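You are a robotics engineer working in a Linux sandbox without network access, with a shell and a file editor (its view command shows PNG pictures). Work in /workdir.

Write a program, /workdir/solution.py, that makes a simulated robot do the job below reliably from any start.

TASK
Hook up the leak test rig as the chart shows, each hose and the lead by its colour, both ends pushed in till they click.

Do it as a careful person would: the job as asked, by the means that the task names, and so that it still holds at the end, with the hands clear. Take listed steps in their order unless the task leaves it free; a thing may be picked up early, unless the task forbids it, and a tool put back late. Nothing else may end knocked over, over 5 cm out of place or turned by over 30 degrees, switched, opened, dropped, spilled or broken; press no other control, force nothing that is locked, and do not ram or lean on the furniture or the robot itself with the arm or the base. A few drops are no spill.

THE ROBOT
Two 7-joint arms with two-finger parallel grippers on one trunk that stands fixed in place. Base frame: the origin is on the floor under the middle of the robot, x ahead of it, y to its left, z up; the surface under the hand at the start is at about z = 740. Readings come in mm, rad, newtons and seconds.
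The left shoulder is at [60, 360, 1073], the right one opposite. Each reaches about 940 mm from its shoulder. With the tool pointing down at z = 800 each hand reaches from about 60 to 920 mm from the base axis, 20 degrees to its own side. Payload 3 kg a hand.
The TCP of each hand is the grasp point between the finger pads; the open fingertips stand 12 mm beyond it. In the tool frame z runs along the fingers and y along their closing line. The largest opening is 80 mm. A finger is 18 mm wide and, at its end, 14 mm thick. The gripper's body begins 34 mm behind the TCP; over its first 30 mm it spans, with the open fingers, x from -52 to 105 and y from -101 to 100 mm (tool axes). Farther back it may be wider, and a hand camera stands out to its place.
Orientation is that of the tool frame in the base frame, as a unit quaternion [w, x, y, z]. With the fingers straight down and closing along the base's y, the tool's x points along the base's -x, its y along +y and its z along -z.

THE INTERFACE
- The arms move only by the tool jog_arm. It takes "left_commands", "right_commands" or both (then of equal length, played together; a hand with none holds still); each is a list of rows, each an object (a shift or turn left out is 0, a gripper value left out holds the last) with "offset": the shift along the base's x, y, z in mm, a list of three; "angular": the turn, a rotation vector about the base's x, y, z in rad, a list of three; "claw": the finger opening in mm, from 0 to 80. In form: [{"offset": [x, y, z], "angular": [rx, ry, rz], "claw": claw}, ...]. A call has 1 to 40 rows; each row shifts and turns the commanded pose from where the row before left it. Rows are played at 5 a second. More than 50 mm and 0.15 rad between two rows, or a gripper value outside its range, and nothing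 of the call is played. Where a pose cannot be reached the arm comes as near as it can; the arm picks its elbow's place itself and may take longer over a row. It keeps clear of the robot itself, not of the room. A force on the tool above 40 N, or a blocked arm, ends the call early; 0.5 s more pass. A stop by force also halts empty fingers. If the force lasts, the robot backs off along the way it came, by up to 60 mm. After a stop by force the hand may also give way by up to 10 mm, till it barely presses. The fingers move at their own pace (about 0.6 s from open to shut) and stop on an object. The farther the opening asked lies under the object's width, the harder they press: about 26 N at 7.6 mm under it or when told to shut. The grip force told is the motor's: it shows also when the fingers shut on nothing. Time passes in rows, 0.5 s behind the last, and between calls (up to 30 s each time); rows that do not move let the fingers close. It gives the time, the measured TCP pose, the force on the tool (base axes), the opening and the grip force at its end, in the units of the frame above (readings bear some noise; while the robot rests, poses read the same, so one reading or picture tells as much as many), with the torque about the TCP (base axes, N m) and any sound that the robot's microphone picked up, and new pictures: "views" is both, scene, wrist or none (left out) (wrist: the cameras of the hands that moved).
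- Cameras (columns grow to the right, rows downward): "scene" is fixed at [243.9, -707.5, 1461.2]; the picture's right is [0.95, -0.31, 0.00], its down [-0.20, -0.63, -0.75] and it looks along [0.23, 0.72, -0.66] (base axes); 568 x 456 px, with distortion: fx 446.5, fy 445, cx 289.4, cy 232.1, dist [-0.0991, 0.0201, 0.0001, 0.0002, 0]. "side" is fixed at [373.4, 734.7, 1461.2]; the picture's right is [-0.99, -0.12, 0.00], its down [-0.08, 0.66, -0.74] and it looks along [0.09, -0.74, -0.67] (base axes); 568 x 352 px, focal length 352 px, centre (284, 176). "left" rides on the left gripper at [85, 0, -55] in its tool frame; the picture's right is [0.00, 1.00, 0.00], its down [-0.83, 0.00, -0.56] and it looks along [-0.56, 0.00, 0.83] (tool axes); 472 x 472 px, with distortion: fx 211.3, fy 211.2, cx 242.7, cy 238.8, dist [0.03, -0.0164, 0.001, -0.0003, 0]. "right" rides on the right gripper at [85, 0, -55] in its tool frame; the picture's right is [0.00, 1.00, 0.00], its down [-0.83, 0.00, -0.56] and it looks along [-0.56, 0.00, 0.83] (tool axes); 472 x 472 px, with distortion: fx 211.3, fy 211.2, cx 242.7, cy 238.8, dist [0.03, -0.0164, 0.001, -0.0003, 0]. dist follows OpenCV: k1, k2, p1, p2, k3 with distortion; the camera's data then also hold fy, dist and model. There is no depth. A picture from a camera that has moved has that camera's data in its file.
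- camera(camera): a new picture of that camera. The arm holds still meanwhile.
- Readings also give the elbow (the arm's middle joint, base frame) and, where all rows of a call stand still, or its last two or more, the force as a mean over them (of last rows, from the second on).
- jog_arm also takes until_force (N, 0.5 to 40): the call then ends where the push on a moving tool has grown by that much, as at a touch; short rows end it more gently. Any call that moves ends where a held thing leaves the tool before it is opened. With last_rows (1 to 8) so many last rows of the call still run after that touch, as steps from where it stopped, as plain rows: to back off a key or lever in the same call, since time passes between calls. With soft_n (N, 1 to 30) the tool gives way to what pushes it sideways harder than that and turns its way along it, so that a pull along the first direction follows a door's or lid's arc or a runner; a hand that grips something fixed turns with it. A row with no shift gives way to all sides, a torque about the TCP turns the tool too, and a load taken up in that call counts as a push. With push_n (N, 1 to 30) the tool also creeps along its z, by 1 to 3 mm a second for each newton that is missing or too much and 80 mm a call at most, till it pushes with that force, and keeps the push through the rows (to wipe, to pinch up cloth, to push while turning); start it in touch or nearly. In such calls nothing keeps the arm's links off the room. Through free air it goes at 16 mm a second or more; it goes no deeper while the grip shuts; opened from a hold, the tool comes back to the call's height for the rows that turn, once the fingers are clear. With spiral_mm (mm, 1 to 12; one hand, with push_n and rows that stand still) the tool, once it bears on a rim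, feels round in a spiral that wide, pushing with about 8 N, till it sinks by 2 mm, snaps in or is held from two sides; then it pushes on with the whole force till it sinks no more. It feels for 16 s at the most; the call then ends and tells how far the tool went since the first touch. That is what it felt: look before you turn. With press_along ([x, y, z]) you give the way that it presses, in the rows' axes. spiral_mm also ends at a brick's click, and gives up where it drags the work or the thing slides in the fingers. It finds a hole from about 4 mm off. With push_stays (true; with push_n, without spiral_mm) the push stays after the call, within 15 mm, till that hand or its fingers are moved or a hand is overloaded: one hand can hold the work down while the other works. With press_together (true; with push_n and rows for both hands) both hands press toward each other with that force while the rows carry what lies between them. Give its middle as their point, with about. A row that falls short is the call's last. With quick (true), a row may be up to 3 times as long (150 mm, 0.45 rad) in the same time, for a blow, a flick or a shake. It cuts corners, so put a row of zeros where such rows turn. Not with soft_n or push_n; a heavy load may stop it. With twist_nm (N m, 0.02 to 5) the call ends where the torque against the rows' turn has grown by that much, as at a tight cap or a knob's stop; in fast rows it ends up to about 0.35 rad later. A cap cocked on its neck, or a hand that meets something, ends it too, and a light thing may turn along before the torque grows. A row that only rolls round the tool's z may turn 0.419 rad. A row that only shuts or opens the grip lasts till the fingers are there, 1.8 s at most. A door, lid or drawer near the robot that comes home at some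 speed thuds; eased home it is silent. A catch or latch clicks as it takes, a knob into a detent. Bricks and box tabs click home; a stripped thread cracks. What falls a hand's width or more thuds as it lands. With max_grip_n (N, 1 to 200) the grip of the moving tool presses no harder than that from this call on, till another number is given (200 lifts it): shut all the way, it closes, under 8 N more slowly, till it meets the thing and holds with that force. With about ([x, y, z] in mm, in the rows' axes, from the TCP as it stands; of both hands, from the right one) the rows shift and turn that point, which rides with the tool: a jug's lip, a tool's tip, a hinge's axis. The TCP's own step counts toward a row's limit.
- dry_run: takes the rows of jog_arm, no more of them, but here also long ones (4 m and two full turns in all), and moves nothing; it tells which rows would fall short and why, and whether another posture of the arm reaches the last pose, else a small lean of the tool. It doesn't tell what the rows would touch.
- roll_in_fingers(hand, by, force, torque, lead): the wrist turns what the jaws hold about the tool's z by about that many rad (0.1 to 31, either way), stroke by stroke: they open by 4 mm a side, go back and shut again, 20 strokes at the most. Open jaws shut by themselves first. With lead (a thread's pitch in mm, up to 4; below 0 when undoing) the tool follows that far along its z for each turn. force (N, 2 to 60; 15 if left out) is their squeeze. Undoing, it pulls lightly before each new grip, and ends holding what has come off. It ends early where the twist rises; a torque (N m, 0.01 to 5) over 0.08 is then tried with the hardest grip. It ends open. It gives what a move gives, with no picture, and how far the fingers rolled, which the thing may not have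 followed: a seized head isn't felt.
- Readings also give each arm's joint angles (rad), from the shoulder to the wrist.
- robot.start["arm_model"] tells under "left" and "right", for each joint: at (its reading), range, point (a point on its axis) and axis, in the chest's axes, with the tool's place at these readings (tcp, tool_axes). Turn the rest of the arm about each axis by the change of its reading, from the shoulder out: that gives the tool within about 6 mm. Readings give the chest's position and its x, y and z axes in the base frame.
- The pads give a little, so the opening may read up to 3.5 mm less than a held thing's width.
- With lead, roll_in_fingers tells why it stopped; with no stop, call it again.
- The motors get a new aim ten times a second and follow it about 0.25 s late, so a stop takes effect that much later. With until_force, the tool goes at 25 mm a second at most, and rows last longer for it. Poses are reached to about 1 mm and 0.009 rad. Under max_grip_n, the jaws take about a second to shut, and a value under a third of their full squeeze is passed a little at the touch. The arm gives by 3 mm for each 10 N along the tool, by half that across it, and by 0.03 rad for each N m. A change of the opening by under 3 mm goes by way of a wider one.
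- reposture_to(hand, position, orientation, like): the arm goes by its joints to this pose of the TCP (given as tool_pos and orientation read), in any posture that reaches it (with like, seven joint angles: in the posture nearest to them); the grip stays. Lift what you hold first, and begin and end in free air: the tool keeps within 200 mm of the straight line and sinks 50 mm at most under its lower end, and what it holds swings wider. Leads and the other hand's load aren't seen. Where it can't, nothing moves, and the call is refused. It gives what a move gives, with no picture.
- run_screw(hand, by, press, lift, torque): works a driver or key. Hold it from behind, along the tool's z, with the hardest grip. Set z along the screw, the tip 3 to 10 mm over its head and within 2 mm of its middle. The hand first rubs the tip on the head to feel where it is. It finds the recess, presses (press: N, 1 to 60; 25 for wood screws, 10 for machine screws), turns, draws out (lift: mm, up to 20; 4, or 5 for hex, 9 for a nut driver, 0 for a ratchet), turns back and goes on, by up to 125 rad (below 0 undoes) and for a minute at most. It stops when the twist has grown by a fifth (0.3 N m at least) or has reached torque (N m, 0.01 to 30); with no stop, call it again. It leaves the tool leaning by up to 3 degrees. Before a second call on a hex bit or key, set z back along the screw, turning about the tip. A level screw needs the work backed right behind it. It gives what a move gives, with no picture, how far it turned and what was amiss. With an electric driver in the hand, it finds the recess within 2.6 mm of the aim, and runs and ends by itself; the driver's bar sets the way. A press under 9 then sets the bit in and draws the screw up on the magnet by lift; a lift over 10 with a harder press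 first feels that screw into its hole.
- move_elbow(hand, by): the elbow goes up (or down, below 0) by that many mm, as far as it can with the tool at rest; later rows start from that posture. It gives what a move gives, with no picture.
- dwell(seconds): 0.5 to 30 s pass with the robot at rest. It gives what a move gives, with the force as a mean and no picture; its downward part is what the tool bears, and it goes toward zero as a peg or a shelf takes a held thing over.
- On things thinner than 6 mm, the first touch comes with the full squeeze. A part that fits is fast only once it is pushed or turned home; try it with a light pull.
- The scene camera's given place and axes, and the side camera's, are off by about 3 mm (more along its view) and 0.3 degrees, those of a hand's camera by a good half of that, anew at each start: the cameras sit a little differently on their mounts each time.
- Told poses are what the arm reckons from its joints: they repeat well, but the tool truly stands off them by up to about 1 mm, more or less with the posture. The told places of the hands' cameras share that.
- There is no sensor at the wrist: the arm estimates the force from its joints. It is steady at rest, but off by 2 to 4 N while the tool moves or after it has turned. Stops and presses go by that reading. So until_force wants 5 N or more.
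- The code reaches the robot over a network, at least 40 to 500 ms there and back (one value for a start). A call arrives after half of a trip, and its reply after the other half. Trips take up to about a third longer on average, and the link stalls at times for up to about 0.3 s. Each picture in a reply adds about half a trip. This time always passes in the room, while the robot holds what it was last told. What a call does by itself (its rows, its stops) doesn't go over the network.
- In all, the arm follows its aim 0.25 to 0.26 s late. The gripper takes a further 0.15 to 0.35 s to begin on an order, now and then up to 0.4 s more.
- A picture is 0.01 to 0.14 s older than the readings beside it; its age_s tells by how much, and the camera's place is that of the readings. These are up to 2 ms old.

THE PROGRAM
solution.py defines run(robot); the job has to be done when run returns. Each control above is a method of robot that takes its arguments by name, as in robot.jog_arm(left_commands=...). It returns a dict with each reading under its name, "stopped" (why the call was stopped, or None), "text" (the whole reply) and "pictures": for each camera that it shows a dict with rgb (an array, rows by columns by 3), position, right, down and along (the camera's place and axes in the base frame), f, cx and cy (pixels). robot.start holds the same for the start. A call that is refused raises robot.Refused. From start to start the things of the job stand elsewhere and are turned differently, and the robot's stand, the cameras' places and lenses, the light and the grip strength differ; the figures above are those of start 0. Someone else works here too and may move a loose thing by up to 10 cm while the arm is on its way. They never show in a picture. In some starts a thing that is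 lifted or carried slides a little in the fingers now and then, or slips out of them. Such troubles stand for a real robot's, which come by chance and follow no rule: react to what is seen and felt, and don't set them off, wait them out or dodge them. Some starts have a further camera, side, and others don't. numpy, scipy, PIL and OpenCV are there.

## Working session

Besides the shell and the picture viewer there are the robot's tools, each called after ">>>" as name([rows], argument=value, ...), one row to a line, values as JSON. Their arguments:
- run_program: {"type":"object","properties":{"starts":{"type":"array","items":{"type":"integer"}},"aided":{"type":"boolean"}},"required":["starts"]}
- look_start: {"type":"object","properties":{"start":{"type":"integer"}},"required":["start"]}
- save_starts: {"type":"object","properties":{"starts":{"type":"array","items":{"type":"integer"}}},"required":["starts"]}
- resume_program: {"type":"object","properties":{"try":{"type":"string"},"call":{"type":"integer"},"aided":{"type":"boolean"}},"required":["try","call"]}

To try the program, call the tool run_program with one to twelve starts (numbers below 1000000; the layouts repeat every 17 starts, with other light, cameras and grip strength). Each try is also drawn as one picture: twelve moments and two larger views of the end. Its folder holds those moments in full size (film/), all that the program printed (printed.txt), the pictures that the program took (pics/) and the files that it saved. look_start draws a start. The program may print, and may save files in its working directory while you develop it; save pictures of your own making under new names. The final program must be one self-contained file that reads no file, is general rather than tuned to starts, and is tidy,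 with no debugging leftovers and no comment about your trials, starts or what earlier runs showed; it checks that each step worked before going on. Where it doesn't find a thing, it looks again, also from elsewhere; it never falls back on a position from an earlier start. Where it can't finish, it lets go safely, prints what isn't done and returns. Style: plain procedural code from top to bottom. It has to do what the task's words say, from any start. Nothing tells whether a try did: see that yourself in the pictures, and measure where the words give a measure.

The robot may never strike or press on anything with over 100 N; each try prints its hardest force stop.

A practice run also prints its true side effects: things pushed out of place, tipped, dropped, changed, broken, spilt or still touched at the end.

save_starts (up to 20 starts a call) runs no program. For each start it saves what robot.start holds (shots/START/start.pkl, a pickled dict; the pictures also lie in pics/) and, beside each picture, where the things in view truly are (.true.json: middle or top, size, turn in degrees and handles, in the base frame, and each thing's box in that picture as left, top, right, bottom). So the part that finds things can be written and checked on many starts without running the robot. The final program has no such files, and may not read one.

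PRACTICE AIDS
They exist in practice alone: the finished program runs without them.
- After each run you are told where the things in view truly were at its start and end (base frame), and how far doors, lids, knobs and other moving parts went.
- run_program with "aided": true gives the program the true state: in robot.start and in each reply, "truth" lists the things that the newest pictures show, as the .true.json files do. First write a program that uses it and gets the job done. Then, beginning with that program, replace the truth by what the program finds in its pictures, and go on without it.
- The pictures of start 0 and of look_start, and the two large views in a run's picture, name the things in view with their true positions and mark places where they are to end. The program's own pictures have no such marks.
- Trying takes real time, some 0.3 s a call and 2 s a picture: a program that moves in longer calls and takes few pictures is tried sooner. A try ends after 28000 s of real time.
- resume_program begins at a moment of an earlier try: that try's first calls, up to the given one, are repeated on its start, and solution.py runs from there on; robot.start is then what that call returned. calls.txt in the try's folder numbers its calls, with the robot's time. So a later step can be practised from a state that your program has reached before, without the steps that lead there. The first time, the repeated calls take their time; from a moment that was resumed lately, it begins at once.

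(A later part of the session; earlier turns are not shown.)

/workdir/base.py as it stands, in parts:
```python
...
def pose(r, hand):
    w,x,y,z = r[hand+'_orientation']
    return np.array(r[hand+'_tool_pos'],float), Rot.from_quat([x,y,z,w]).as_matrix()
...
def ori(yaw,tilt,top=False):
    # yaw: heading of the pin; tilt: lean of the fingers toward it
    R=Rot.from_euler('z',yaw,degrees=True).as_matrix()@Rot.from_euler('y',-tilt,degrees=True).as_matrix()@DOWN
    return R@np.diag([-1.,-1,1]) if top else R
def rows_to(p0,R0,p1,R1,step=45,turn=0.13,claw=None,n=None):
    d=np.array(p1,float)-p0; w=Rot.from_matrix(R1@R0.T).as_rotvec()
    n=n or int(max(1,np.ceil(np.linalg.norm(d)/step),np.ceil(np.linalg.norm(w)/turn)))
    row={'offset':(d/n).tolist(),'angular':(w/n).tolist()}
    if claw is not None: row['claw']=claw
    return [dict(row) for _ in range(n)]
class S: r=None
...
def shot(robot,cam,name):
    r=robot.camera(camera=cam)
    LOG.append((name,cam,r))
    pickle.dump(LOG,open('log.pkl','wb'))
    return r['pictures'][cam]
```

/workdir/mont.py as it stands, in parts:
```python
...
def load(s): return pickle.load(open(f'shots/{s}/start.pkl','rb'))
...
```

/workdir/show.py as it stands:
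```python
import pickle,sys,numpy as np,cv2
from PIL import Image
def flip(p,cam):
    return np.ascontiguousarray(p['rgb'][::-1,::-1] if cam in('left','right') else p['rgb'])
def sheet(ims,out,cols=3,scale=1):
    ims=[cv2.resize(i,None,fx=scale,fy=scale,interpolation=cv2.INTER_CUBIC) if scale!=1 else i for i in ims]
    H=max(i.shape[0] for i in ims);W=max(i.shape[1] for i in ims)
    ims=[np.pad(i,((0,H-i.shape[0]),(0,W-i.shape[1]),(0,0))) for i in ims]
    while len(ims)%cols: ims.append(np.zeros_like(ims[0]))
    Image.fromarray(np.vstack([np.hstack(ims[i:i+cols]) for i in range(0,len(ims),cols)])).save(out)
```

```bash
cd /workdir; grep -E "^\{|heard" runs/004_start0/printed.txt | cut -c1-330 | head -8; cat > u.py <<'E'
print(1)
E
python3 -c "
from show import *
L=pickle.load(open('runs/004_start0/log.pkl','rb'))
ims=[flip(r['pictures'][c],c)[90:330,150:450] for n,c,r in L[:2]]
sheet(ims,'v/a.png',2,2.5)"
```

```text
{'stopped': None, 't': 35.3, 'left_tool_pos': [586.1, 185.0, 798.7], 'left_orientation': [-0.001, 0.953, 0.0, 0.302], 'left_force': [-0.9, 5.7, 1.0], 'left_mean force': [-0.82, 5.7, 0.94], 'left_wrist_torque': [-0.15, 0.19, 0.2], 'left_finger_gap': 14.5, 'left_finger_force': 26.3}
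{'stopped': None, 't': 36.7, 'left_tool_pos': [586.1, 185.0, 798.8], 'left_orientation': [-0.001, 0.954, -0.001, 0.301], 'left_force': [-6.2, 6.2, 2.4], 'left_mean force': [-6.17, 6.17, 2.4], 'left_wrist_torque': [-0.13, 0.16, 0.25], 'left_finger_gap': 14.5, 'left_finger_force': 25.6}
{'stopped': None, 't': 38.0, 'left_tool_pos': [586.6, 184.9, 798.8], 'left_orientation': [0.0, 0.954, -0.001, 0.3], 'left_force': [-8.6, 7.1, 2.9], 'left_mean force': [-8.32, 6.98, 2.8], 'left_wrist_torque': [-0.13, 0.17, 0.27], 'left_finger_gap': 14.5, 'left_finger_force': 25.6}
{'stopped': None, 't': 39.5, 'left_tool_pos': [587.3, 185.0, 798.8], 'left_orientation': [0.0, 0.954, -0.001, 0.299], 'left_force': [-10.7, 6.0, 2.9], 'left_mean force': [-10.7, 5.92, 2.84], 'left_wrist_torque': [-0.07, 0.18, 0.23], 'left_finger_gap': 14.5, 'left_finger_force': 26.1}
{'stopped': None, 't': 40.8, 'left_tool_pos': [589.8, 184.9, 798.9], 'left_orientation': [-0.001, 0.954, 0.0, 0.3], 'left_force': [-9.1, 5.8, 1.9], 'left_mean force': [-8.95, 5.9, 1.99], 'left_wrist_torque': [-0.04, 0.25, 0.26], 'left_finger_gap': 14.5, 'left_finger_force': 26.1}
{'stopped': None, 't': 42.2, 'left_tool_pos': [591.3, 184.8, 799.0], 'left_orientation': [-0.001, 0.954, 0.0, 0.3], 'left_force': [-9.1, 6.1, 2.3], 'left_mean force': [-9.12, 6.16, 2.33], 'left_wrist_torque': [0.03, 0.28, 0.14], 'left_finger_gap': 14.5, 'left_finger_force': 25.6, 'heard': 'snap'}
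heard: snap
{'stopped': None, 't': 44.1, 'left_tool_pos': [591.3, 184.9, 798.9], 'left_orientation': [0.0, 0.954, -0.001, 0.301], 'left_force': [-5.4, 4.4, 1.3], 'left_mean force': [-5.48, 4.45, 1.33], 'left_wrist_torque': [0.04, 0.24, 0.06], 'left_finger_gap': 14.5, 'left_finger_force': 26.4}
```

View /workdir/v/a.png

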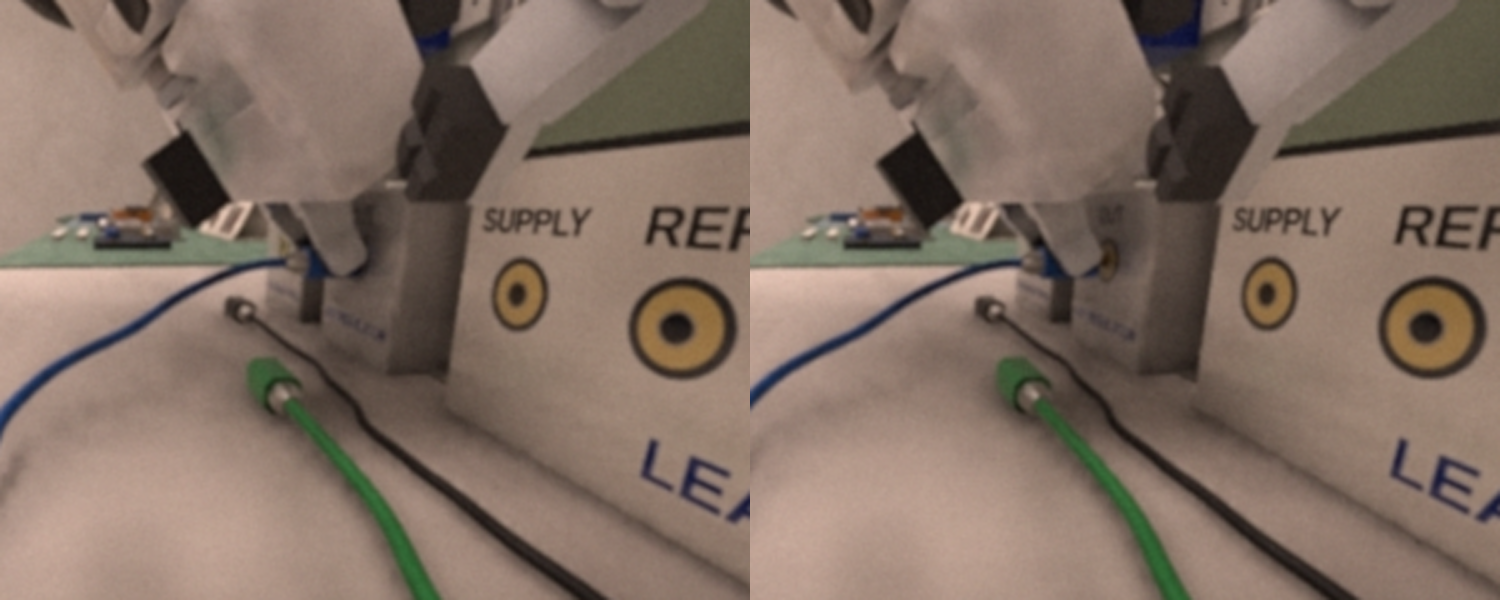

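```bash
cd /workdir; cat > e4.py <<'E'
def brief(tag,r,h='left'):
    print(tag,r['t'],r[h+'_tool_pos'],r[h+'_force'],r[h+'_wrist_torque'],r[h+'_finger_gap'],r.get('heard'),'|',r['stopped'])
def mv(robot,p,R,**kw):
    p0,R0=pose(S.r,'left')
    st=kw.pop('step',20)
    S.r=robot.jog_arm(left_commands=rows_to(p0,R0,p,R,st),**kw); return S.r
def run(robot):
    S.r=robot.dwell(seconds=0.5)
    R=ori(0,35,True)
    base=np.array([568,184.1,799.0])
    for dy,dz,pitch in [(0,0,0),(-1.5,0,0),(-3,0,0),(1.5,0,0),(3,0,0),(0,1.5,0),(0,3,0),(0,-1.5,0),(0,-3,0),(0,0,5),(0,0,10),(0,0,15)]:
        R=ori(0,35+pitch,True)
        Q=Rot.from_euler('y',-pitch,degrees=True).as_matrix()
        t=np.array([34,0,-9.]); p=base+[0,dy,dz]+t-Q@t
        mv(robot,p,R); mv(robot,p,R)
        r=mv(robot,p+[28,0,0],R,step=2,until_force=16)
        brief(str((dy,dz,pitch,(p+[23.3,0,0]).round(1))),r)
        q,_=pose(S.r,'left')
        mv(robot,q-[26,0,0],R,step=4)
        shot(robot,'left',str((dy,dz,pitch)))
    R=ori(0,35,True)
    p=base+[0,3,-3]
    mv(robot,p,R); mv(robot,p,R)
    r=mv(robot,p+[28,0,0],R,step=2,until_force=6);brief('touch',r)
    S.r=robot.jog_arm(left_commands=[{'offset':[0,0,0]}]*5,push_n=16,spiral_mm=6,press_along=[1,0,0])
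    brief('spiral',S.r); print({k:v for k,v in S.r.items() if k not in ('text',) and not k.startswith(('right','left','chest'))}); print(S.r['text'][-600:])
    shot(robot,'left','sp')
E
cat base.py e4.py > solution.py
```

```text
(no output)
```

>>> resume_program(try="003_start0", call=17)

```text
start 0: the program ran to its end; ended at 129 s after 66 calls; force stops 0; side effects: lk blue a is still touched; picture: runs/005_start0/film.png
truly, at the start (base frame, mm): yellow hose middle [372.0, 108.0, 744.0]; yellow coupling middle [359.0, 353.0, 747.0], turned -64.0 degrees; yellow coupling middle [385.0, -137.0, 747.0], turned -131.0 degrees; red hose middle [486.0, -111.0, 745.0]; red coupling middle [419.0, 123.0, 747.0], turned -144.0 degrees; red coupling middle [550.0, -345.0, 747.0], turned -19.0 degrees; blue hose middle [496.0, 27.0, 745.0]; blue coupling middle [491.0, 270.0, 747.0], turned -59.0 degrees; blue coupling middle [449.0, -211.0, 748.0], turned 71.0 degrees; green hose middle [512.0, -113.0, 744.0]; green coupling middle [548.0, 128.0, 747.0], turned -70.0 degrees; green coupling middle [458.0, -351.0, 747.0], turned -66.0 degrees; black lead middle [572.0, 42.0, 743.0]; black plug middle [575.0, 284.0, 747.0], turned -83.0 degrees; black plug middle [560.0, -200.0, 747.0], turned -80.0 degrees; hook-up chart middle [857.0, -52.0, 920.0], turned -96.0 degrees
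truly, at the end (base frame, mm): yellow hose middle [372.0, 108.0, 744.0]; yellow coupling middle [359.0, 353.0, 747.0], turned -64.0 degrees; yellow coupling middle [385.0, -137.0, 747.0], turned -131.0 degrees; red hose middle [486.0, -110.0, 745.0]; red coupling middle [403.0, 120.0, 747.0], turned -98.0 degrees; red coupling middle [550.0, -346.0, 747.0], turned -30.0 degrees; blue hose middle [466.0, 27.0, 757.0]; blue coupling middle [599.0, 185.0, 790.0], turned 124.0 degrees; blue coupling middle [457.0, -206.0, 747.0], turned 0.0 degrees; green hose middle [512.0, -113.0, 744.0]; green coupling middle [548.0, 128.0, 747.0], turned -70.0 degrees; green coupling middle [458.0, -351.0, 747.0], turned -66.0 degrees; black lead middle [572.0, 42.0, 743.0]; black plug middle [575.0, 284.0, 747.0], turned -83.0 degrees; black plug middle [560.0, -200.0, 747.0], turned -80.0 degrees; hook-up chart middle [857.0, -52.0, 920.0], turned -96.0 degrees
4.2, 795.4] [-2.6, 0.8, 1.2] [0.1, -0.02, -0.06] 14.5 None | stopped in row 8 (left hand): the force on the tool changed by as much as was asked; the commanded pose now lies on the row's line, as far along as the tool got
(0, 0, 5, array([590.6, 184.1, 796. ])) 101.3 [584.1, 184.9, 796.6] [-0.8, -0.9, 0.0] [0.04, -0.06, -0.04] 14.5 None | stopped in row 12 (left hand): the force on the tool changed by as much as was asked; the commanded pose now lies on the row's line, as far along as the tool got
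(0, 0, 10, array([590.3, 184.1, 793. ])) 109.0 [581.8, 184.9, 794.0] [0.7, 1.0, -1.3] [-0.06, -0.18, -0.09] 14.5 None | stopped in row 12 (left hand): the force on the tool changed by as much as was asked; the commanded pose now lies on the row's line, as far along as the tool got
(0, 0, 15, array([590.1, 184.1, 789.9])) 116.7 [578.8, 184.7, 789.4] [-0.3, -0.4, -0.7] [-0.14, 0.21, 0.12] 14.5 None | stopped in row 11 (left hand): the force on the tool changed by as much as was asked; the commanded pose now lies on the row's line, as far along as the tool got
touch 124.0 [575.9, 187.2, 796.3] [-1.4, -2.2, 0.7] [0.17, 0.0, 0.22] 14.5 None | stopped in row 7 (left hand): the force on the tool changed by as much as was asked; the commanded pose now lies on the row's line, as far along as the tool got
spiral 128.2 [591.9, 185.2, 798.8] [-1.9, -1.1, -0.6] [0.02, -0.02, 0.34] 14.5 snap | stopped in row 5 (left hand): it sank and bears again, or is held from two sides; the commanded pose is now the measured one
{'stopped': 'stopped in row 5 (left hand): it sank and bears again, or is held from two sides; the commanded pose is now the measured one', 't': 128.2, 'the left tool went since the first touch': [15.5, -1.8, 2.7], 'heard': 'snap', 'stopped in row 5 (left hand)': 'it sank and bears again, or is held from two sides; the commanded pose is now the measured one', 'pictures': {}}
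right_mean force: [-0.71, 0.73, 0.77]
right_wrist_torque: [-0.11, 0.13, 0.02]
right_finger_gap: 80.0
right_finger_force: 0.1
right_joint angles: [-0.003, -0.456, -0.096, 2.59, -0.049, 1.005, -0.061]
right_elbow: [-4.8, -367.9, 1392.9]
left joints allow a turn about the tool's z of: [3.84, -3.84]
the left tool went since the first touch: [15.5, -1.8, 2.7]
chest position: [0.0, -0.2, 1072.9]
chest axes: [[1.0, 0.0, 0.0], [0.0, 1.0, 0.0001], [0.0, -0.0001, 1.0]]
heard: snap
stopped in row 5 (left hand): it sank and bears again, or is held from two sides; the commanded pose is now the measured one
```

```bash
cd /workdir; grep -E "^\(|^touch|^spiral" runs/005_start0/printed.txt | cut -c1-170; python3 -c "
from show import *
L=pickle.load(open('runs/005_start0/log.pkl','rb'))
ims=[r['pictures'][c]['rgb'][200:400,170:310].copy() for n,c,r in L]
sheet(ims,'v/a.png',7,1.5)"
```

```text
(0, 0, 0, array([591.3, 184.1, 799. ])) 29.9 [590.4, 184.6, 798.9] [5.1, 3.0, -0.7] [0.01, -0.01, 0.07] 14.5 snap | stopped in row 14 (left hand): the force on the tool c
(-1.5, 0, 0, array([591.3, 182.6, 799. ])) 38.6 [591.5, 184.7, 799.0] [-4.9, 1.3, 2.1] [0.2, -0.15, 0.2] 14.5 snap | stopped in row 15 (left hand): the force on the tool 
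(-3, 0, 0, array([591.3, 181.1, 799. ])) 45.9 [575.8, 180.9, 798.8] [-2.5, -0.8, -0.2] [0.14, -0.12, 0.22] 14.5 None | stopped in row 9 (left hand): the force on the tool
(1.5, 0, 0, array([591.3, 185.6, 799. ])) 54.1 [591.5, 185.0, 798.9] [-12.7, -0.1, 1.5] [0.07, 0.12, 0.33] 14.5 snap | None
(3, 0, 0, array([591.3, 187.1, 799. ])) 62.4 [590.4, 185.6, 798.9] [-9.3, -1.7, 2.2] [-0.09, 0.01, 0.02] 14.5 snap | None
(0, 1.5, 0, array([591.3, 184.1, 800.5])) 70.6 [591.4, 185.0, 799.0] [-12.4, 4.2, 1.0] [0.14, 0.28, 0.06] 14.5 snap | None
(0, 3, 0, array([591.3, 184.1, 802. ])) 78.9 [591.6, 185.0, 799.4] [-12.1, 5.9, -4.0] [0.07, 0.0, 0.2] 14.5 snap | None
(0, -1.5, 0, array([591.3, 184.1, 797.5])) 86.2 [576.3, 183.7, 797.7] [-3.3, -1.1, 0.4] [0.04, -0.15, 0.0] 14.5 None | stopped in row 9 (left hand): the force on the tool
(0, -3, 0, array([591.3, 184.1, 796. ])) 93.2 [575.9, 184.2, 795.4] [-2.6, 0.8, 1.2] [0.1, -0.02, -0.06] 14.5 None | stopped in row 8 (left hand): the force on the tool c
(0, 0, 5, array([590.6, 184.1, 796. ])) 101.3 [584.1, 184.9, 796.6] [-0.8, -0.9, 0.0] [0.04, -0.06, -0.04] 14.5 None | stopped in row 12 (left hand): the force on the too
(0, 0, 10, array([590.3, 184.1, 793. ])) 109.0 [581.8, 184.9, 794.0] [0.7, 1.0, -1.3] [-0.06, -0.18, -0.09] 14.5 None | stopped in row 12 (left hand): the force on the to
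(0, 0, 15, array([590.1, 184.1, 789.9])) 116.7 [578.8, 184.7, 789.4] [-0.3, -0.4, -0.7] [-0.14, 0.21, 0.12] 14.5 None | stopped in row 11 (left hand): the force on the to
touch 124.0 [575.9, 187.2, 796.3] [-1.4, -2.2, 0.7] [0.17, 0.0, 0.22] 14.5 None | stopped in row 7 (left hand): the force on the tool changed by as much as was asked; the
spiral 128.2 [591.9, 185.2, 798.8] [-1.9, -1.1, -0.6] [0.02, -0.02, 0.34] 14.5 snap | stopped in row 5 (left hand): it sank and bears again, or is held from two sides; th
```

View /workdir/v/a.png

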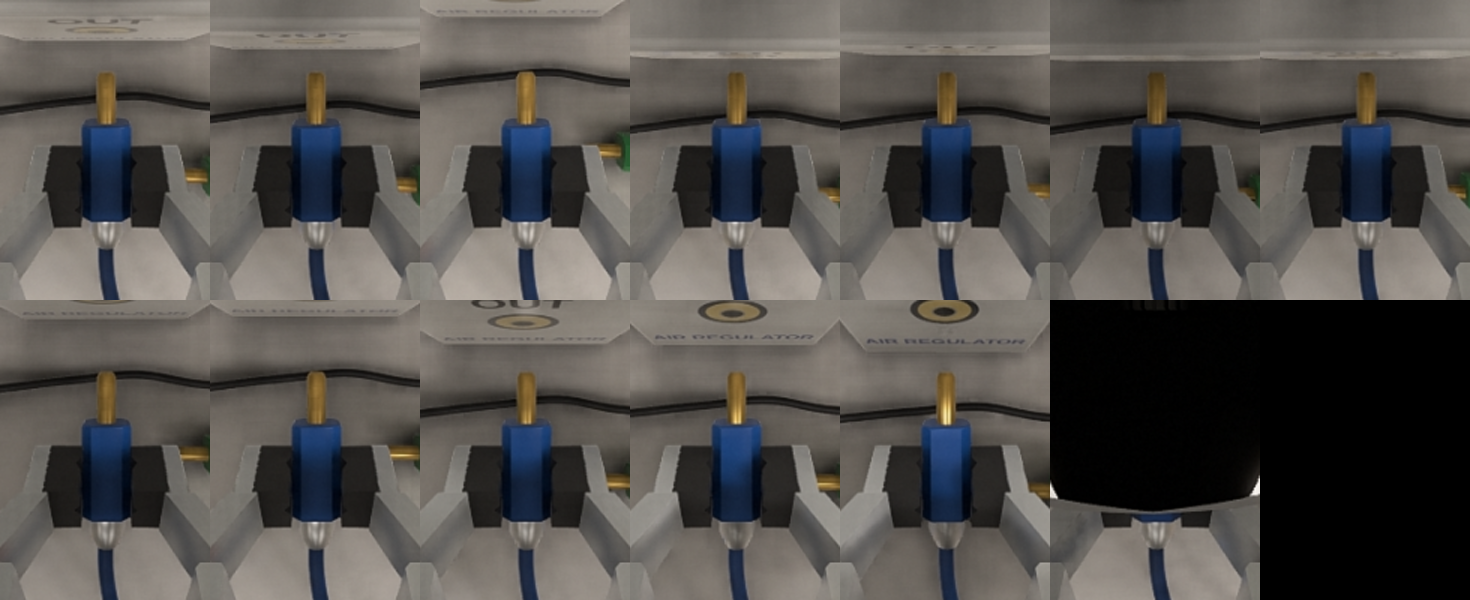

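```bash
cd /workdir; cat > e5.py <<'E'
def brief(tag,r,h='left'):
    p,R=pose(r,h)
    print('#',tag,r['t'],r[h+'_tool_pos'],'tilt %.1f'%np.degrees(np.arctan2(R[0,2],-R[2,2])),r[h+'_force'],r[h+'_wrist_torque'],r[h+'_finger_gap'],r[h+'_finger_force'],r.get('heard'),'|',(r['stopped'] or '')[:90])
def mv(robot,p,R,**kw):
    p0,R0=pose(S.r,'left')
    st=kw.pop('step',20)
    S.r=robot.jog_arm(left_commands=rows_to(p0,R0,p,R,st),**kw); return S.r
Z={'offset':[0,0,0]}
def run(robot):
    S.r=robot.dwell(seconds=0.5)
    base=np.array([568,185,799.4])
    def jam(pitch):
        R=ori(0,35+pitch,True)
        Q=Rot.from_euler('y',-pitch,degrees=True).as_matrix()
        t=np.array([30,0,-9.]); p=base+t-Q@t
        mv(robot,p,R); mv(robot,p,R)
        brief('jam %d'%pitch,mv(robot,p+[28,0,0],R,step=2,until_force=16))
    def out(tag):
        q,R=pose(S.r,'left')
        mv(robot,[560,q[1],q[2]],R,step=4)
        shot(robot,'left',tag)
    jam(3); out('3')
    jam(8)
    S.r=robot.jog_arm(left_commands=[Z]*10,push_n=16,press_along=[1,0,0],soft_n=3); brief('soft',S.r)
    S.r=robot.jog_arm(left_commands=[Z]*10,push_n=16,press_along=[1,0,0],soft_n=3); brief('soft',S.r)
    out('soft')
    jam(8)
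    for k in range(4):
        S.r=robot.jog_arm(left_commands=[{'angular':[0,0.015,0]}]*3,push_n=14,press_along=[1,0,0],about=[26,0,-4]); brief('wig',S.r)
    out('wiggle')
    jam(8)
    S.r=robot.jog_arm(left_commands=[Z]*5,push_n=25,spiral_mm=4,press_along=[1,0,0]); brief('spiral',S.r)
    out('spiral')
    jam(8)
    S.r=robot.jog_arm(left_commands=[{'claw':0}]*3,max_grip_n=6); brief('loose',S.r)
    S.r=robot.jog_arm(left_commands=[{'offset':[0.5,0,0]}]*8,max_grip_n=6); brief('loose push',S.r)
    S.r=robot.jog_arm(left_commands=[{'claw':0}]*3,max_grip_n=200); brief('tight',S.r)
    q,R=pose(S.r,'left')
    brief('push',mv(robot,q+[14,0,0],R,step=2,until_force=16))
    out('loose')
E
cat base.py e5.py > solution.py
```

```text
(no output)
```

>>> resume_program(try="003_start0", call=17)

```text
start 0: the program ran to its end; ended at 91 s after 37 calls; force stops 0; side effects: lk blue a is still touched; picture: runs/006_start0/film.png
truly, at the start (base frame, mm): yellow hose middle [372.0, 108.0, 744.0]; yellow coupling middle [359.0, 353.0, 747.0], turned -64.0 degrees; yellow coupling middle [385.0, -137.0, 747.0], turned -131.0 degrees; red hose middle [486.0, -111.0, 745.0]; red coupling middle [419.0, 123.0, 747.0], turned -144.0 degrees; red coupling middle [550.0, -345.0, 747.0], turned -19.0 degrees; blue hose middle [496.0, 27.0, 745.0]; blue coupling middle [491.0, 270.0, 747.0], turned -59.0 degrees; blue coupling middle [449.0, -211.0, 748.0], turned 71.0 degrees; green hose middle [512.0, -113.0, 744.0]; green coupling middle [548.0, 128.0, 747.0], turned -70.0 degrees; green coupling middle [458.0, -351.0, 747.0], turned -66.0 degrees; black lead middle [572.0, 42.0, 743.0]; black plug middle [575.0, 284.0, 747.0], turned -83.0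 degrees; black plug middle [560.0, -200.0, 747.0], turned -80.0 degrees; hook-up chart middle [857.0, -52.0, 920.0], turned -96.0 degrees
truly, at the end (base frame, mm): yellow hose middle [372.0, 108.0, 744.0]; yellow coupling middle [359.0, 353.0, 747.0], turned -64.0 degrees; yellow coupling middle [385.0, -137.0, 747.0], turned -131.0 degrees; red hose middle [489.0, -109.0, 745.0]; red coupling middle [414.0, 124.0, 747.0], turned -144.0 degrees; red coupling middle [550.0, -346.0, 747.0], turned -27.0 degrees; blue hose middle [448.0, 28.0, 754.0]; blue coupling middle [567.0, 186.0, 788.0], turned 180.0 degrees; blue coupling middle [459.0, -206.0, 747.0], turned 10.0 degrees; green hose middle [512.0, -113.0, 744.0]; green coupling middle [548.0, 128.0, 747.0], turned -70.0 degrees; green coupling middle [458.0, -351.0, 747.0], turned -66.0 degrees; black lead middle [572.0, 42.0, 743.0]; black plug middle [575.0, 284.0, 747.0], turned -83.0 degrees; black plug middle [560.0, -200.0, 747.0], turned -80.0 degrees; hook-up chart middle [857.0, -52.0, 920.0], turned -96.0 degrees
# jam 3 29.9 [586.4, 184.9, 797.5] tilt 37.4 [0.0, 1.2, -0.5] [0.02, -0.1, -0.05] 14.5 26.4 None | stopped in row 14 (left hand): the force on the tool changed by as much as was asked; the 
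# jam 8 37.9 [583.8, 184.9, 794.7] tilt 42.6 [-1.3, -0.3, 1.6] [0.1, 0.03, 0.2] 14.5 26.3 None | stopped in row 13 (left hand): the force on the tool changed by as much as was asked; the 
# soft 40.7 [583.8, 184.9, 794.8] tilt 42.6 [-15.0, 1.7, 1.0] [0.17, -0.04, 0.27] 14.5 26.3 None | 
# soft 43.5 [583.9, 184.9, 794.8] tilt 42.6 [-15.0, 2.0, 1.5] [0.07, 0.04, 0.17] 14.5 25.8 None | 
# jam 8 51.1 [583.6, 185.4, 795.6] tilt 43.0 [-0.8, -1.0, 0.7] [0.0, 0.04, -0.21] 14.5 25.7 None | stopped in row 12 (left hand): the force on the tool changed by as much as was asked; the 
# wig 52.5 [584.8, 185.2, 797.2] tilt 40.2 [-12.0, 1.7, 5.5] [0.14, 0.04, 0.08] 14.5 25.6 None | 
# wig 53.9 [586.8, 184.9, 798.3] tilt 37.9 [-9.9, 1.1, 4.0] [0.12, 0.0, 0.24] 14.5 25.5 None | 
# wig 55.3 [590.4, 185.0, 799.8] tilt 35.3 [-7.8, -0.6, 4.4] [0.1, 0.02, -0.02] 14.5 26.3 snap | 
# wig 56.7 [591.7, 184.9, 800.2] tilt 32.8 [-13.6, 0.2, 2.7] [0.07, 0.05, 0.07] 14.5 26.3 None | 
# jam 8 65.1 [583.8, 184.8, 795.3] tilt 42.7 [-0.8, -0.2, -0.1] [-0.15, 0.07, 0.05] 14.5 25.8 None | stopped in row 13 (left hand): the force on the tool changed by as much as was asked; the 
# spiral 73.1 [584.7, 186.1, 796.1] tilt 42.8 [3.0, -0.8, -0.2] [-0.08, 0.17, 0.18] 14.5 26.4 None | stopped in row 5 (left hand): it sank and bears again, or is held from two sides; the comm
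# jam 8 81.1 [584.0, 185.1, 796.0] tilt 42.8 [-1.7, -0.3, 0.0] [0.11, -0.03, 0.09] 14.5 25.9 None | stopped in row 13 (left hand): the force on the tool changed by as much as was asked; the 
# loose 82.5 [583.9, 185.2, 795.7] tilt 43.3 [-1.4, 0.7, 3.5] [0.05, -0.09, 0.11] 14.8 6.2 None | 
# loose push 84.9 [585.4, 185.2, 795.1] tilt 43.1 [-8.8, 0.9, 4.1] [0.02, -0.11, -0.02] 15.0 6.2 None | 
# tight 86.3 [585.5, 185.1, 795.1] tilt 42.8 [-8.9, 2.1, 2.9] [-0.06, -0.05, 0.03] 14.5 26.2 None | 
# push 88.3 [587.6, 185.1, 795.8] tilt 42.5 [0.8, -1.3, -0.9] [0.22, 0.05, 0.03] 14.5 25.9 None | stopped in row 6 (left hand): the force on the tool changed by as much as was asked; the c
```

```bash
cd /workdir; cat >> base.py <<'E'
def att(head,lean):
    return Rot.from_euler('ZY',[head,-lean],degrees=True).as_matrix()@np.diag([1.,-1,-1])
def both(robot,L,R_,**kw):
    a=pose(S.r,'left');b=pose(S.r,'right')
    n=max(len(rows_to(*a,*L)),len(rows_to(*b,*R_)))
    S.r=robot.jog_arm(left_commands=rows_to(*a,*L,n=n),right_commands=rows_to(*b,*R_,n=n),**kw)
    return S.r
E
cat > e6.py <<'E'
def run(robot):
    S.r=robot.start
    r=both(robot,([400,200,1000],att(180,-15)),([400,-200,1000],att(180,-15)))
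    shot(robot,'left','s1');shot(robot,'right','s1')
    p0,R0=pose(S.r,'left')
    rows=rows_to(p0,R0,[450,300,800],att(90,35),n=1)+rows_to(np.array([450,300,800]),att(90,35),[700,-270,800],att(0,35),n=1)+[{'offset':[200,-200,0]}]
    d=robot.dry_run(left_commands=rows)
    print(d)
E
cat base.py e6.py > solution.py
```

```text
(no output)
```

>>> run_program(starts=[17,18,19,20,21,22,23,24,25])

```text
start 17: the program ran to its end; ended at 3 s after 4 calls; force stops 0; side effects: none; picture: runs/007_start17/film.png
truly, at the start (base frame, mm): yellow hose middle [371.0, 108.0, 744.0]; yellow coupling middle [358.0, 353.0, 747.0], turned -64.0 degrees; yellow coupling middle [385.0, -136.0, 747.0], turned -131.0 degrees; red hose middle [486.0, -111.0, 745.0]; red coupling middle [419.0, 123.0, 747.0], turned -144.0 degrees; red coupling middle [550.0, -345.0, 747.0], turned -19.0 degrees; blue hose middle [496.0, 27.0, 745.0]; blue coupling middle [491.0, 270.0, 747.0], turned -59.0 degrees; blue coupling middle [449.0, -211.0, 748.0], turned 71.0 degrees; green hose middle [512.0, -112.0, 744.0]; green coupling middle [548.0, 129.0, 747.0], turned -70.0 degrees; green coupling middle [458.0, -351.0, 747.0], turned -66.0 degrees; black lead middle [572.0, 42.0, 743.0]; black plug middle [575.0, 285.0, 747.0], turned -83.0 degrees; black plug middle [561.0, -200.0, 747.0], turned -80.0 degrees; seals bin middle [963.0, 440.0, 1103.0], turned -90.0 degrees
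truly, at the end (base frame, mm): yellow hose middle [371.0, 108.0, 744.0]; yellow coupling middle [358.0, 353.0, 747.0], turned -64.0 degrees; yellow coupling middle [385.0, -136.0, 747.0], turned -131.0 degrees; red hose middle [486.0, -111.0, 745.0]; red coupling middle [419.0, 123.0, 747.0], turned -144.0 degrees; red coupling middle [550.0, -345.0, 747.0], turned -19.0 degrees; blue hose middle [496.0, 27.0, 745.0]; blue coupling middle [491.0, 270.0, 747.0], turned -59.0 degrees; blue coupling middle [449.0, -211.0, 748.0], turned 71.0 degrees; green hose middle [512.0, -112.0, 744.0]; green coupling middle [548.0, 129.0, 747.0], turned -70.0 degrees; green coupling middle [458.0, -351.0, 747.0], turned -66.0 degrees; black lead middle [572.0, 42.0, 743.0]; black plug middle [575.0, 285.0, 747.0], turned -83.0 degrees; black plug middle [561.0, -200.0, 747.0], turned -80.0 degrees
{'stopped': None, 'text': 'left hand would fall short: row 2, 3 (row 2: the arm is stretched; short by 40.0 mm and 0.105 rad; no clear posture reaches the last pose from here)', 'left hand would fall short': 'row 2, 3 (row 2: the arm is stretched; short by 40.0 mm and 0.105 rad; no clear posture reaches the last pose from here)', 'pictures': {}}

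start 18: the program ran to its end; ended at 3 s after 4 calls; force stops 0; side effects: none; picture: runs/007_start18/film.png
truly, at the start (base frame, mm): yellow hose middle [435.0, 113.0, 744.0]; yellow coupling middle [445.0, 358.0, 747.0], turned -69.0 degrees; yellow coupling middle [425.0, -131.0, 747.0], turned -137.0 degrees; red hose middle [539.0, -203.0, 744.0]; red coupling middle [481.0, 34.0, 747.0], turned -150.0 degrees; red coupling middle [603.0, -438.0, 747.0], turned -141.0 degrees; blue hose middle [572.0, -96.0, 744.0]; blue coupling middle [544.0, 148.0, 747.0], turned -139.0 degrees; blue coupling middle [599.0, -339.0, 747.0], turned -34.0 degrees; green hose middle [525.0, -267.0, 745.0]; green coupling middle [545.0, -23.0, 747.0], turned 43.0 degrees; green coupling middle [537.0, -510.0, 747.0], turned -53.0 degrees; black lead middle [630.0, 46.0, 743.0]; black plug middle [608.0, 287.0, 747.0], turned -101.0 degrees; black plug middle [651.0, -196.0, 747.0], turned -80.0 degrees; seals bin middle [1013.0, 390.0, 1103.0], turned -90.0 degrees
truly, at the end (base frame, mm): yellow hose middle [435.0, 113.0, 744.0]; yellow coupling middle [445.0, 358.0, 747.0], turned -69.0 degrees; yellow coupling middle [425.0, -131.0, 747.0], turned -137.0 degrees; red hose middle [539.0, -203.0, 744.0]; red coupling middle [481.0, 34.0, 747.0], turned -150.0 degrees; red coupling middle [603.0, -438.0, 747.0], turned -141.0 degrees; blue hose middle [572.0, -96.0, 744.0]; blue coupling middle [544.0, 148.0, 747.0], turned -139.0 degrees; blue coupling middle [599.0, -339.0, 747.0], turned -34.0 degrees; green hose middle [525.0, -267.0, 745.0]; green coupling middle [545.0, -23.0, 747.0], turned 43.0 degrees; green coupling middle [537.0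, -510.0, 747.0], turned -53.0 degrees; black lead middle [630.0, 46.0, 743.0]; black plug middle [608.0, 287.0, 747.0], turned -101.0 degrees; black plug middle [651.0, -196.0, 747.0], turned -80.0 degrees
{'stopped': None, 'text': 'left hand would fall short: row 2, 3 (row 2: the arm is stretched; short by 37.0 mm and 0.087 rad; no clear posture reaches the last pose from here)', 'left hand would fall short': 'row 2, 3 (row 2: the arm is stretched; short by 37.0 mm and 0.087 rad; no clear posture reaches the last pose from here)', 'pictures': {}}

start 19: the program ran to its end; ended at 4 s after 4 calls; force stops 0; side effects: none; picture: runs/007_start19/film.png
truly, at the start (base frame, mm): yellow hose middle [418.0, -106.0, 744.0]; yellow coupling middle [403.0, 138.0, 747.0], turned -63.0 degrees; yellow coupling middle [432.0, -351.0, 747.0], turned -131.0 degrees; red hose middle [558.0, -326.0, 745.0]; red coupling middle [624.0, -89.0, 747.0], turned -103.0 degrees; red coupling middle [503.0, -564.0, 747.0], turned -88.0 degrees; blue hose middle [575.0, -26.0, 745.0]; blue coupling middle [623.0, 214.0, 747.0], turned -159.0 degrees; blue coupling middle [524.0, -266.0, 747.0], turned 14.0 degrees; green hose middle [482.0, -105.0, 744.0]; green coupling middle [449.0, 137.0, 747.0], turned -70.0 degrees; green coupling middle [515.0, -348.0, 747.0], turned -61.0 degrees; black lead middle [561.0, -69.0, 743.0]; black plug middle [545.0, 172.0, 747.0], turned -102.0 degrees; black plug middle [599.0, -308.0, 747.0], turned -71.0 degrees; hook-up chart middle [934.0, -69.0, 920.0], turned -95.0 degrees
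truly, at the end (base frame, mm): yellow hose middle [418.0, -106.0, 744.0]; yellow coupling middle [403.0, 138.0, 747.0], turned -63.0 degrees; yellow coupling middle [432.0, -351.0, 747.0], turned -131.0 degrees; red hose middle [558.0, -326.0, 745.0]; red coupling middle [624.0, -89.0, 747.0], turned -103.0 degrees; red coupling middle [503.0, -564.0, 747.0], turned -88.0 degrees; blue hose middle [575.0, -26.0, 745.0]; blue coupling middle [623.0, 214.0, 747.0], turned -159.0 degrees; blue coupling middle [524.0, -266.0, 747.0], turned 14.0 degrees; green hose middle [482.0, -105.0, 744.0]; green coupling middle [449.0, 137.0, 747.0], turned -70.0 degrees; green coupling middle [515.0, -348.0, 747.0], turned -61.0 degrees; black lead middle [561.0, -69.0, 743.0]; black plug middle [545.0, 172.0, 747.0], turned -102.0 degrees; black plug middle [599.0, -308.0, 747.0], turned -71.0 degrees
{'stopped': None, 'text': 'left hand would fall short: row 2, 3 (row 2: the arm is stretched; short by 37.0 mm and 0.087 rad; no clear posture reaches the last pose from here)', 'left hand would fall short': 'row 2, 3 (row 2: the arm is stretched; short by 37.0 mm and 0.087 rad; no clear posture reaches the last pose from here)', 'pictures': {}}

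start 20: the program ran to its end; ended at 2 s after 4 calls; force stops 0; side effects: none; picture: runs/007_start20/film.png
truly, at the start (base frame, mm): yellow hose middle [291.0, 92.0, 744.0]; yellow coupling middle [324.0, 335.0, 747.0], turned -25.0 degrees; yellow coupling middle [258.0, -150.0, 747.0], turned -153.0 degrees; red hose middle [293.0, -47.0, 745.0]; red coupling middle [258.0, 194.0, 747.0], turned 65.0 degrees; red coupling middle [299.0, -292.0, 747.0], turned -98.0 degrees; blue hose middle [435.0, 126.0, 745.0]; blue coupling middle [393.0, 367.0, 747.0], turned -116.0 degrees; blue coupling middle [491.0, -113.0, 748.0], turned 105.0 degrees; green hose middle [332.0, -129.0, 744.0]; green coupling middle [321.0, 116.0, 747.0], turned -74.0 degrees; green coupling middle [342.0, -373.0, 747.0], turned -65.0 degrees; black lead middle [462.0, -58.0, 743.0]; black plug middle [487.0, 182.0, 747.0], turned -93.0 degrees; black plug middle [433.0, -298.0, 747.0], turned -102.0 degrees; seals bin middle [863.0, 390.0, 1103.0], turned -90.0 degrees
truly, at the end (base frame, mm): yellow hose middle [291.0, 92.0, 744.0]; yellow coupling middle [324.0, 335.0, 747.0], turned -25.0 degrees; yellow coupling middle [258.0, -150.0, 747.0], turned -153.0 degrees; red hose middle [293.0, -47.0, 745.0]; red coupling middle [258.0, 194.0, 747.0], turned 65.0 degrees; red coupling middle [299.0, -292.0, 747.0], turned -98.0 degrees; blue hose middle [435.0, 126.0, 745.0]; blue coupling middle [393.0, 367.0, 747.0], turned -116.0 degrees; blue coupling middle [491.0, -113.0, 748.0], turned 105.0 degrees; green hose middle [332.0, -129.0, 744.0]; green coupling middle [321.0, 116.0, 747.0], turned -74.0 degrees; green coupling middle [342.0,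 -373.0, 747.0], turned -65.0 degrees; black lead middle [462.0, -58.0, 743.0]; black plug middle [487.0, 182.0, 747.0], turned -93.0 degrees; black plug middle [433.0, -298.0, 747.0], turned -102.0 degrees; hook-up chart middle [724.0, -60.0, 920.0], turned -90.0 degrees
{'stopped': None, 'text': 'left hand would fall short: row 2, 3 (row 2: the arm is stretched; short by 37.0 mm and 0.087 rad; no clear posture reaches the last pose from here)', 'left hand would fall short': 'row 2, 3 (row 2: the arm is stretched; short by 37.0 mm and 0.087 rad; no clear posture reaches the last pose from here)', 'pictures': {}}

start 21: the program ran to its end; ended at 2 s after 4 calls; force stops 0; side effects: none; picture: runs/007_start21/film.png
truly, at the start (base frame, mm): yellow hose middle [265.0, 170.0, 744.0]; yellow coupling middle [258.0, 414.0, 747.0], turned -65.0 degrees; yellow coupling middle [272.0, -75.0, 747.0], turned -133.0 degrees; red hose middle [337.0, 69.0, 744.0]; red coupling middle [313.0, 313.0, 747.0], turned -65.0 degrees; red coupling middle [361.0, -174.0, 747.0], turned -103.0 degrees; blue hose middle [434.0, 61.0, 744.0]; blue coupling middle [409.0, 305.0, 747.0], turned -102.0 degrees; blue coupling middle [462.0, -183.0, 747.0], turned -43.0 degrees; green hose middle [409.0, -69.0, 744.0]; green coupling middle [403.0, 176.0, 747.0], turned -76.0 degrees; green coupling middle [415.0, -314.0, 747.0], turned -67.0 degrees; black lead middle [479.0, 221.0, 743.0]; black plug middle [494.0, 463.0, 747.0], turned -107.0 degrees; black plug middle [499.0, -18.0, 747.0], turned -57.0 degrees; hook-up chart middle [756.0, 66.0, 920.0], turned -96.0 degrees
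truly, at the end (base frame, mm): yellow hose middle [265.0, 170.0, 744.0]; yellow coupling middle [258.0, 414.0, 747.0], turned -65.0 degrees; yellow coupling middle [272.0, -75.0, 747.0], turned -133.0 degrees; red hose middle [337.0, 69.0, 744.0]; red coupling middle [313.0, 313.0, 747.0], turned -65.0 degrees; red coupling middle [361.0, -174.0, 747.0], turned -103.0 degrees; blue hose middle [434.0, 61.0, 744.0]; blue coupling middle [409.0, 305.0, 747.0], turned -102.0 degrees; blue coupling middle [462.0, -183.0, 747.0], turned -43.0 degrees; green hose middle [409.0, -69.0, 744.0]; green coupling middle [403.0, 176.0, 747.0], turned -76.0 degrees; green coupling middle [415.0, -314.0, 747.0], turned -67.0 degrees; black lead middle [479.0, 221.0, 743.0]; black plug middle [494.0, 463.0, 747.0], turned -107.0 degrees; black plug middle [499.0, -18.0, 747.0], turned -57.0 degrees; hook-up chart middle [756.0, 66.0, 920.0], turned -96.0 degrees
{'stopped': None, 'text': 'left hand would fall short: row 2, 3 (row 2: the arm is stretched; short by 38.0 mm and 0.087 rad; no clear posture reaches the last pose from here)', 'left hand would fall short': 'row 2, 3 (row 2: the arm is stretched; short by 38.0 mm and 0.087 rad; no clear posture reaches the last pose from here)', 'pictures': {}}

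start 22: the program ran to its end; ended at 3 s after 4 calls; force stops 0; side effects: none; picture: runs/007_start22/film.png
truly, at the start (base frame, mm): yellow hose middle [419.0, 103.0, 744.0]; yellow coupling middle [405.0, 347.0, 747.0], turned -50.0 degrees; yellow coupling middle [435.0, -142.0, 748.0], turned 95.0 degrees; red hose middle [543.0, -288.0, 744.0]; red coupling middle [540.0, -43.0, 747.0], turned -67.0 degrees; red coupling middle [518.0, -531.0, 747.0], turned -140.0 degrees; blue hose middle [431.0, -73.0, 744.0]; blue coupling middle [478.0, 168.0, 747.0], turned -142.0 degrees; blue coupling middle [383.0, -313.0, 747.0], turned -100.0 degrees; green hose middle [581.0, -209.0, 744.0]; green coupling middle [577.0, 35.0, 747.0], turned -71.0 degrees; green coupling middle [594.0, -454.0, 747.0], turned -83.0 degrees; black lead middle [512.0, -74.0, 743.0]; black plug middle [566.0, 160.0, 747.0], turned -113.0 degrees; black plug middle [409.0, -291.0, 747.0], turned -126.0 degrees; hook-up chart middle [865.0, -159.0, 920.0], turned -101.0 degrees
truly, at the end (base frame, mm): yellow hose middle [419.0, 103.0, 744.0]; yellow coupling middle [405.0, 347.0, 747.0], turned -50.0 degrees; yellow coupling middle [435.0, -142.0, 748.0], turned 95.0 degrees; red hose middle [543.0, -288.0, 744.0]; red coupling middle [540.0, -43.0, 747.0], turned -67.0 degrees; red coupling middle [518.0, -531.0, 747.0], turned -140.0 degrees; blue hose middle [431.0, -73.0, 744.0]; blue coupling middle [478.0, 168.0, 747.0], turned -142.0 degrees; blue coupling middle [383.0, -313.0, 747.0], turned -100.0 degrees; green hose middle [581.0, -209.0, 744.0]; green coupling middle [577.0, 35.0, 747.0], turned -71.0 degrees; green coupling middle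 [594.0, -454.0, 747.0], turned -83.0 degrees; black lead middle [512.0, -74.0, 743.0]; black plug middle [566.0, 160.0, 747.0], turned -113.0 degrees; black plug middle [409.0, -291.0, 747.0], turned -126.0 degrees
{'stopped': None, 'text': 'left hand would fall short: row 2, 3 (row 2: the arm is stretched; short by 39.0 mm and 0.105 rad; no clear posture reaches the last pose from here)', 'left hand would fall short': 'row 2, 3 (row 2: the arm is stretched; short by 39.0 mm and 0.105 rad; no clear posture reaches the last pose from here)', 'pictures': {}}

start 23: the program ran to its end; ended at 3 s after 4 calls; force stops 0; side effects: none; picture: runs/007_start23/film.png
truly, at the start (base frame, mm): yellow hose middle [278.0, 104.0, 744.0]; yellow coupling middle [294.0, 348.0, 747.0], turned -70.0 degrees; yellow coupling middle [261.0, -141.0, 747.0], turned -138.0 degrees; red hose middle [330.0, -29.0, 744.0]; red coupling middle [308.0, 216.0, 747.0], turned -65.0 degrees; red coupling middle [352.0, -273.0, 747.0], turned -103.0 degrees; blue hose middle [418.0, 165.0, 744.0]; blue coupling middle [381.0, 407.0, 747.0], turned -133.0 degrees; blue coupling middle [456.0, -77.0, 747.0], turned -34.0 degrees; green hose middle [416.0, -33.0, 744.0]; green coupling middle [384.0, 210.0, 747.0], turned -71.0 degrees; green coupling middle [448.0, -275.0, 747.0], turned -66.0 degrees; black lead middle [464.0, 40.0, 743.0]; black plug middle [442.0, 281.0, 747.0], turned -101.0 degrees; black plug middle [486.0, -202.0, 747.0], turned -80.0 degrees; bungs bin middle [863.0, -430.0, 1103.0], turned -90.0 degrees
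truly, at the end (base frame, mm): yellow hose middle [278.0, 104.0, 744.0]; yellow coupling middle [294.0, 348.0, 747.0], turned -70.0 degrees; yellow coupling middle [261.0, -141.0, 747.0], turned -138.0 degrees; red hose middle [330.0, -29.0, 744.0]; red coupling middle [308.0, 216.0, 747.0], turned -65.0 degrees; red coupling middle [352.0, -273.0, 747.0], turned -103.0 degrees; blue hose middle [418.0, 165.0, 744.0]; blue coupling middle [381.0, 407.0, 747.0], turned -133.0 degrees; blue coupling middle [456.0, -77.0, 747.0], turned -34.0 degrees; green hose middle [416.0, -33.0, 744.0]; green coupling middle [384.0, 210.0, 747.0], turned -71.0 degrees; green coupling middle [448.0, -275.0, 747.0], turned -66.0 degrees; black lead middle [464.0, 40.0, 743.0]; black plug middle [442.0, 281.0, 747.0], turned -101.0 degrees; black plug middle [486.0, -202.0, 747.0], turned -80.0 degrees; hook-up chart middle [783.0, 130.0, 920.0], turned -89.0 degrees
{'stopped': None, 'text': 'left hand would fall short: row 2, 3 (row 2: the arm is stretched; short by 38.0 mm and 0.087 rad; no clear posture reaches the last pose from here)', 'left hand would fall short': 'row 2, 3 (row 2: the arm is stretched; short by 38.0 mm and 0.087 rad; no clear posture reaches the last pose from here)', 'pictures': {}}

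start 24: the program ran to its end; ended at 3 s after 4 calls; force stops 0; side effects: none; picture: runs/007_start24/film.png
truly, at the start (base frame, mm): yellow hose middle [497.0, 142.0, 744.0]; yellow coupling middle [457.0, 384.0, 747.0], turned -64.0 degrees; yellow coupling middle [534.0, -101.0, 747.0], turned -103.0 degrees; red hose middle [497.0, -94.0, 744.0]; red coupling middle [467.0, 149.0, 747.0], turned -66.0 degrees; red coupling middle [530.0, -337.0, 747.0], turned -72.0 degrees; blue hose middle [558.0, 67.0, 744.0]; blue coupling middle [565.0, 311.0, 747.0], turned -143.0 degrees; blue coupling middle [583.0, -174.0, 748.0], turned 104.0 degrees; green hose middle [593.0, -19.0, 745.0]; green coupling middle [650.0, 220.0, 748.0], turned 77.0 degrees; green coupling middle [541.0, -258.0, 747.0], turned -76.0 degrees; black lead middle [631.0, 64.0, 743.0]; black plug middle [632.0, 307.0, 747.0], turned -104.0 degrees; black plug middle [625.0, -178.0, 747.0], turned -81.0 degrees; hook-up chart middle [918.0, -12.0, 920.0], turned -99.0 degrees
truly, at the end (base frame, mm): yellow hose middle [497.0, 142.0, 744.0]; yellow coupling middle [457.0, 384.0, 747.0], turned -64.0 degrees; yellow coupling middle [534.0, -101.0, 747.0], turned -103.0 degrees; red hose middle [497.0, -94.0, 744.0]; red coupling middle [467.0, 149.0, 747.0], turned -66.0 degrees; red coupling middle [530.0, -337.0, 747.0], turned -72.0 degrees; blue hose middle [558.0, 67.0, 744.0]; blue coupling middle [565.0, 311.0, 747.0], turned -143.0 degrees; blue coupling middle [583.0, -174.0, 748.0], turned 104.0 degrees; green hose middle [593.0, -19.0, 745.0]; green coupling middle [650.0, 220.0, 748.0], turned 77.0 degrees; green coupling middle [541.0,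 -258.0, 747.0], turned -76.0 degrees; black lead middle [631.0, 64.0, 743.0]; black plug middle [632.0, 307.0, 747.0], turned -104.0 degrees; black plug middle [625.0, -178.0, 747.0], turned -81.0 degrees
{'stopped': None, 'text': 'left hand would fall short: row 2, 3 (row 2: the arm is stretched; short by 40.0 mm and 0.105 rad; no clear posture reaches the last pose from here)', 'left hand would fall short': 'row 2, 3 (row 2: the arm is stretched; short by 40.0 mm and 0.105 rad; no clear posture reaches the last pose from here)', 'pictures': {}}

start 25: the program ran to its end; ended at 2 s after 4 calls; force stops 0; side effects: none; picture: runs/007_start25/film.png
truly, at the start (base frame, mm): yellow hose middle [493.0, 133.0, 744.0]; yellow coupling middle [514.0, 377.0, 747.0], turned -72.0 degrees; yellow coupling middle [471.0, -111.0, 747.0], turned -140.0 degrees; red hose middle [544.0, -92.0, 744.0]; red coupling middle [530.0, 152.0, 747.0], turned -67.0 degrees; red coupling middle [558.0, -337.0, 747.0], turned -105.0 degrees; blue hose middle [697.0, 204.0, 744.0]; blue coupling middle [703.0, 449.0, 747.0], turned -143.0 degrees; blue coupling middle [691.0, -41.0, 747.0], turned -45.0 degrees; green hose middle [589.0, -183.0, 744.0]; green coupling middle [577.0, 62.0, 747.0], turned -76.0 degrees; green coupling middle [602.0, -428.0, 747.0], turned -70.0 degrees; black lead middle [632.0, -4.0, 743.0]; black plug middle [642.0, 238.0, 747.0], turned -109.0 degrees; black plug middle [622.0, -246.0, 747.0], turned -88.0 degrees
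truly, at the end (base frame, mm): yellow hose middle [493.0, 133.0, 744.0]; yellow coupling middle [514.0, 377.0, 747.0], turned -72.0 degrees; yellow coupling middle [471.0, -111.0, 747.0], turned -140.0 degrees; red hose middle [544.0, -92.0, 744.0]; red coupling middle [530.0, 152.0, 747.0], turned -67.0 degrees; red coupling middle [558.0, -337.0, 747.0], turned -105.0 degrees; blue hose middle [697.0, 204.0, 744.0]; blue coupling middle [703.0, 449.0, 747.0], turned -143.0 degrees; blue coupling middle [691.0, -41.0, 747.0], turned -45.0 degrees; green hose middle [589.0, -183.0, 744.0]; green coupling middle [577.0, 62.0, 747.0], turned -76.0 degrees; green coupling middle [602.0, -428.0, 747.0], turned -70.0 degrees; black lead middle [632.0, -4.0, 743.0]; black plug middle [642.0, 238.0, 747.0], turned -109.0 degrees; black plug middle [622.0, -246.0, 747.0], turned -88.0 degrees
{'stopped': None, 'text': 'left hand would fall short: row 2, 3 (row 2: the arm is stretched; short by 38.0 mm and 0.087 rad; no clear posture reaches the last pose from here)', 'left hand would fall short': 'row 2, 3 (row 2: the arm is stretched; short by 38.0 mm and 0.087 rad; no clear posture reaches the last pose from here)', 'pictures': {}}
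```

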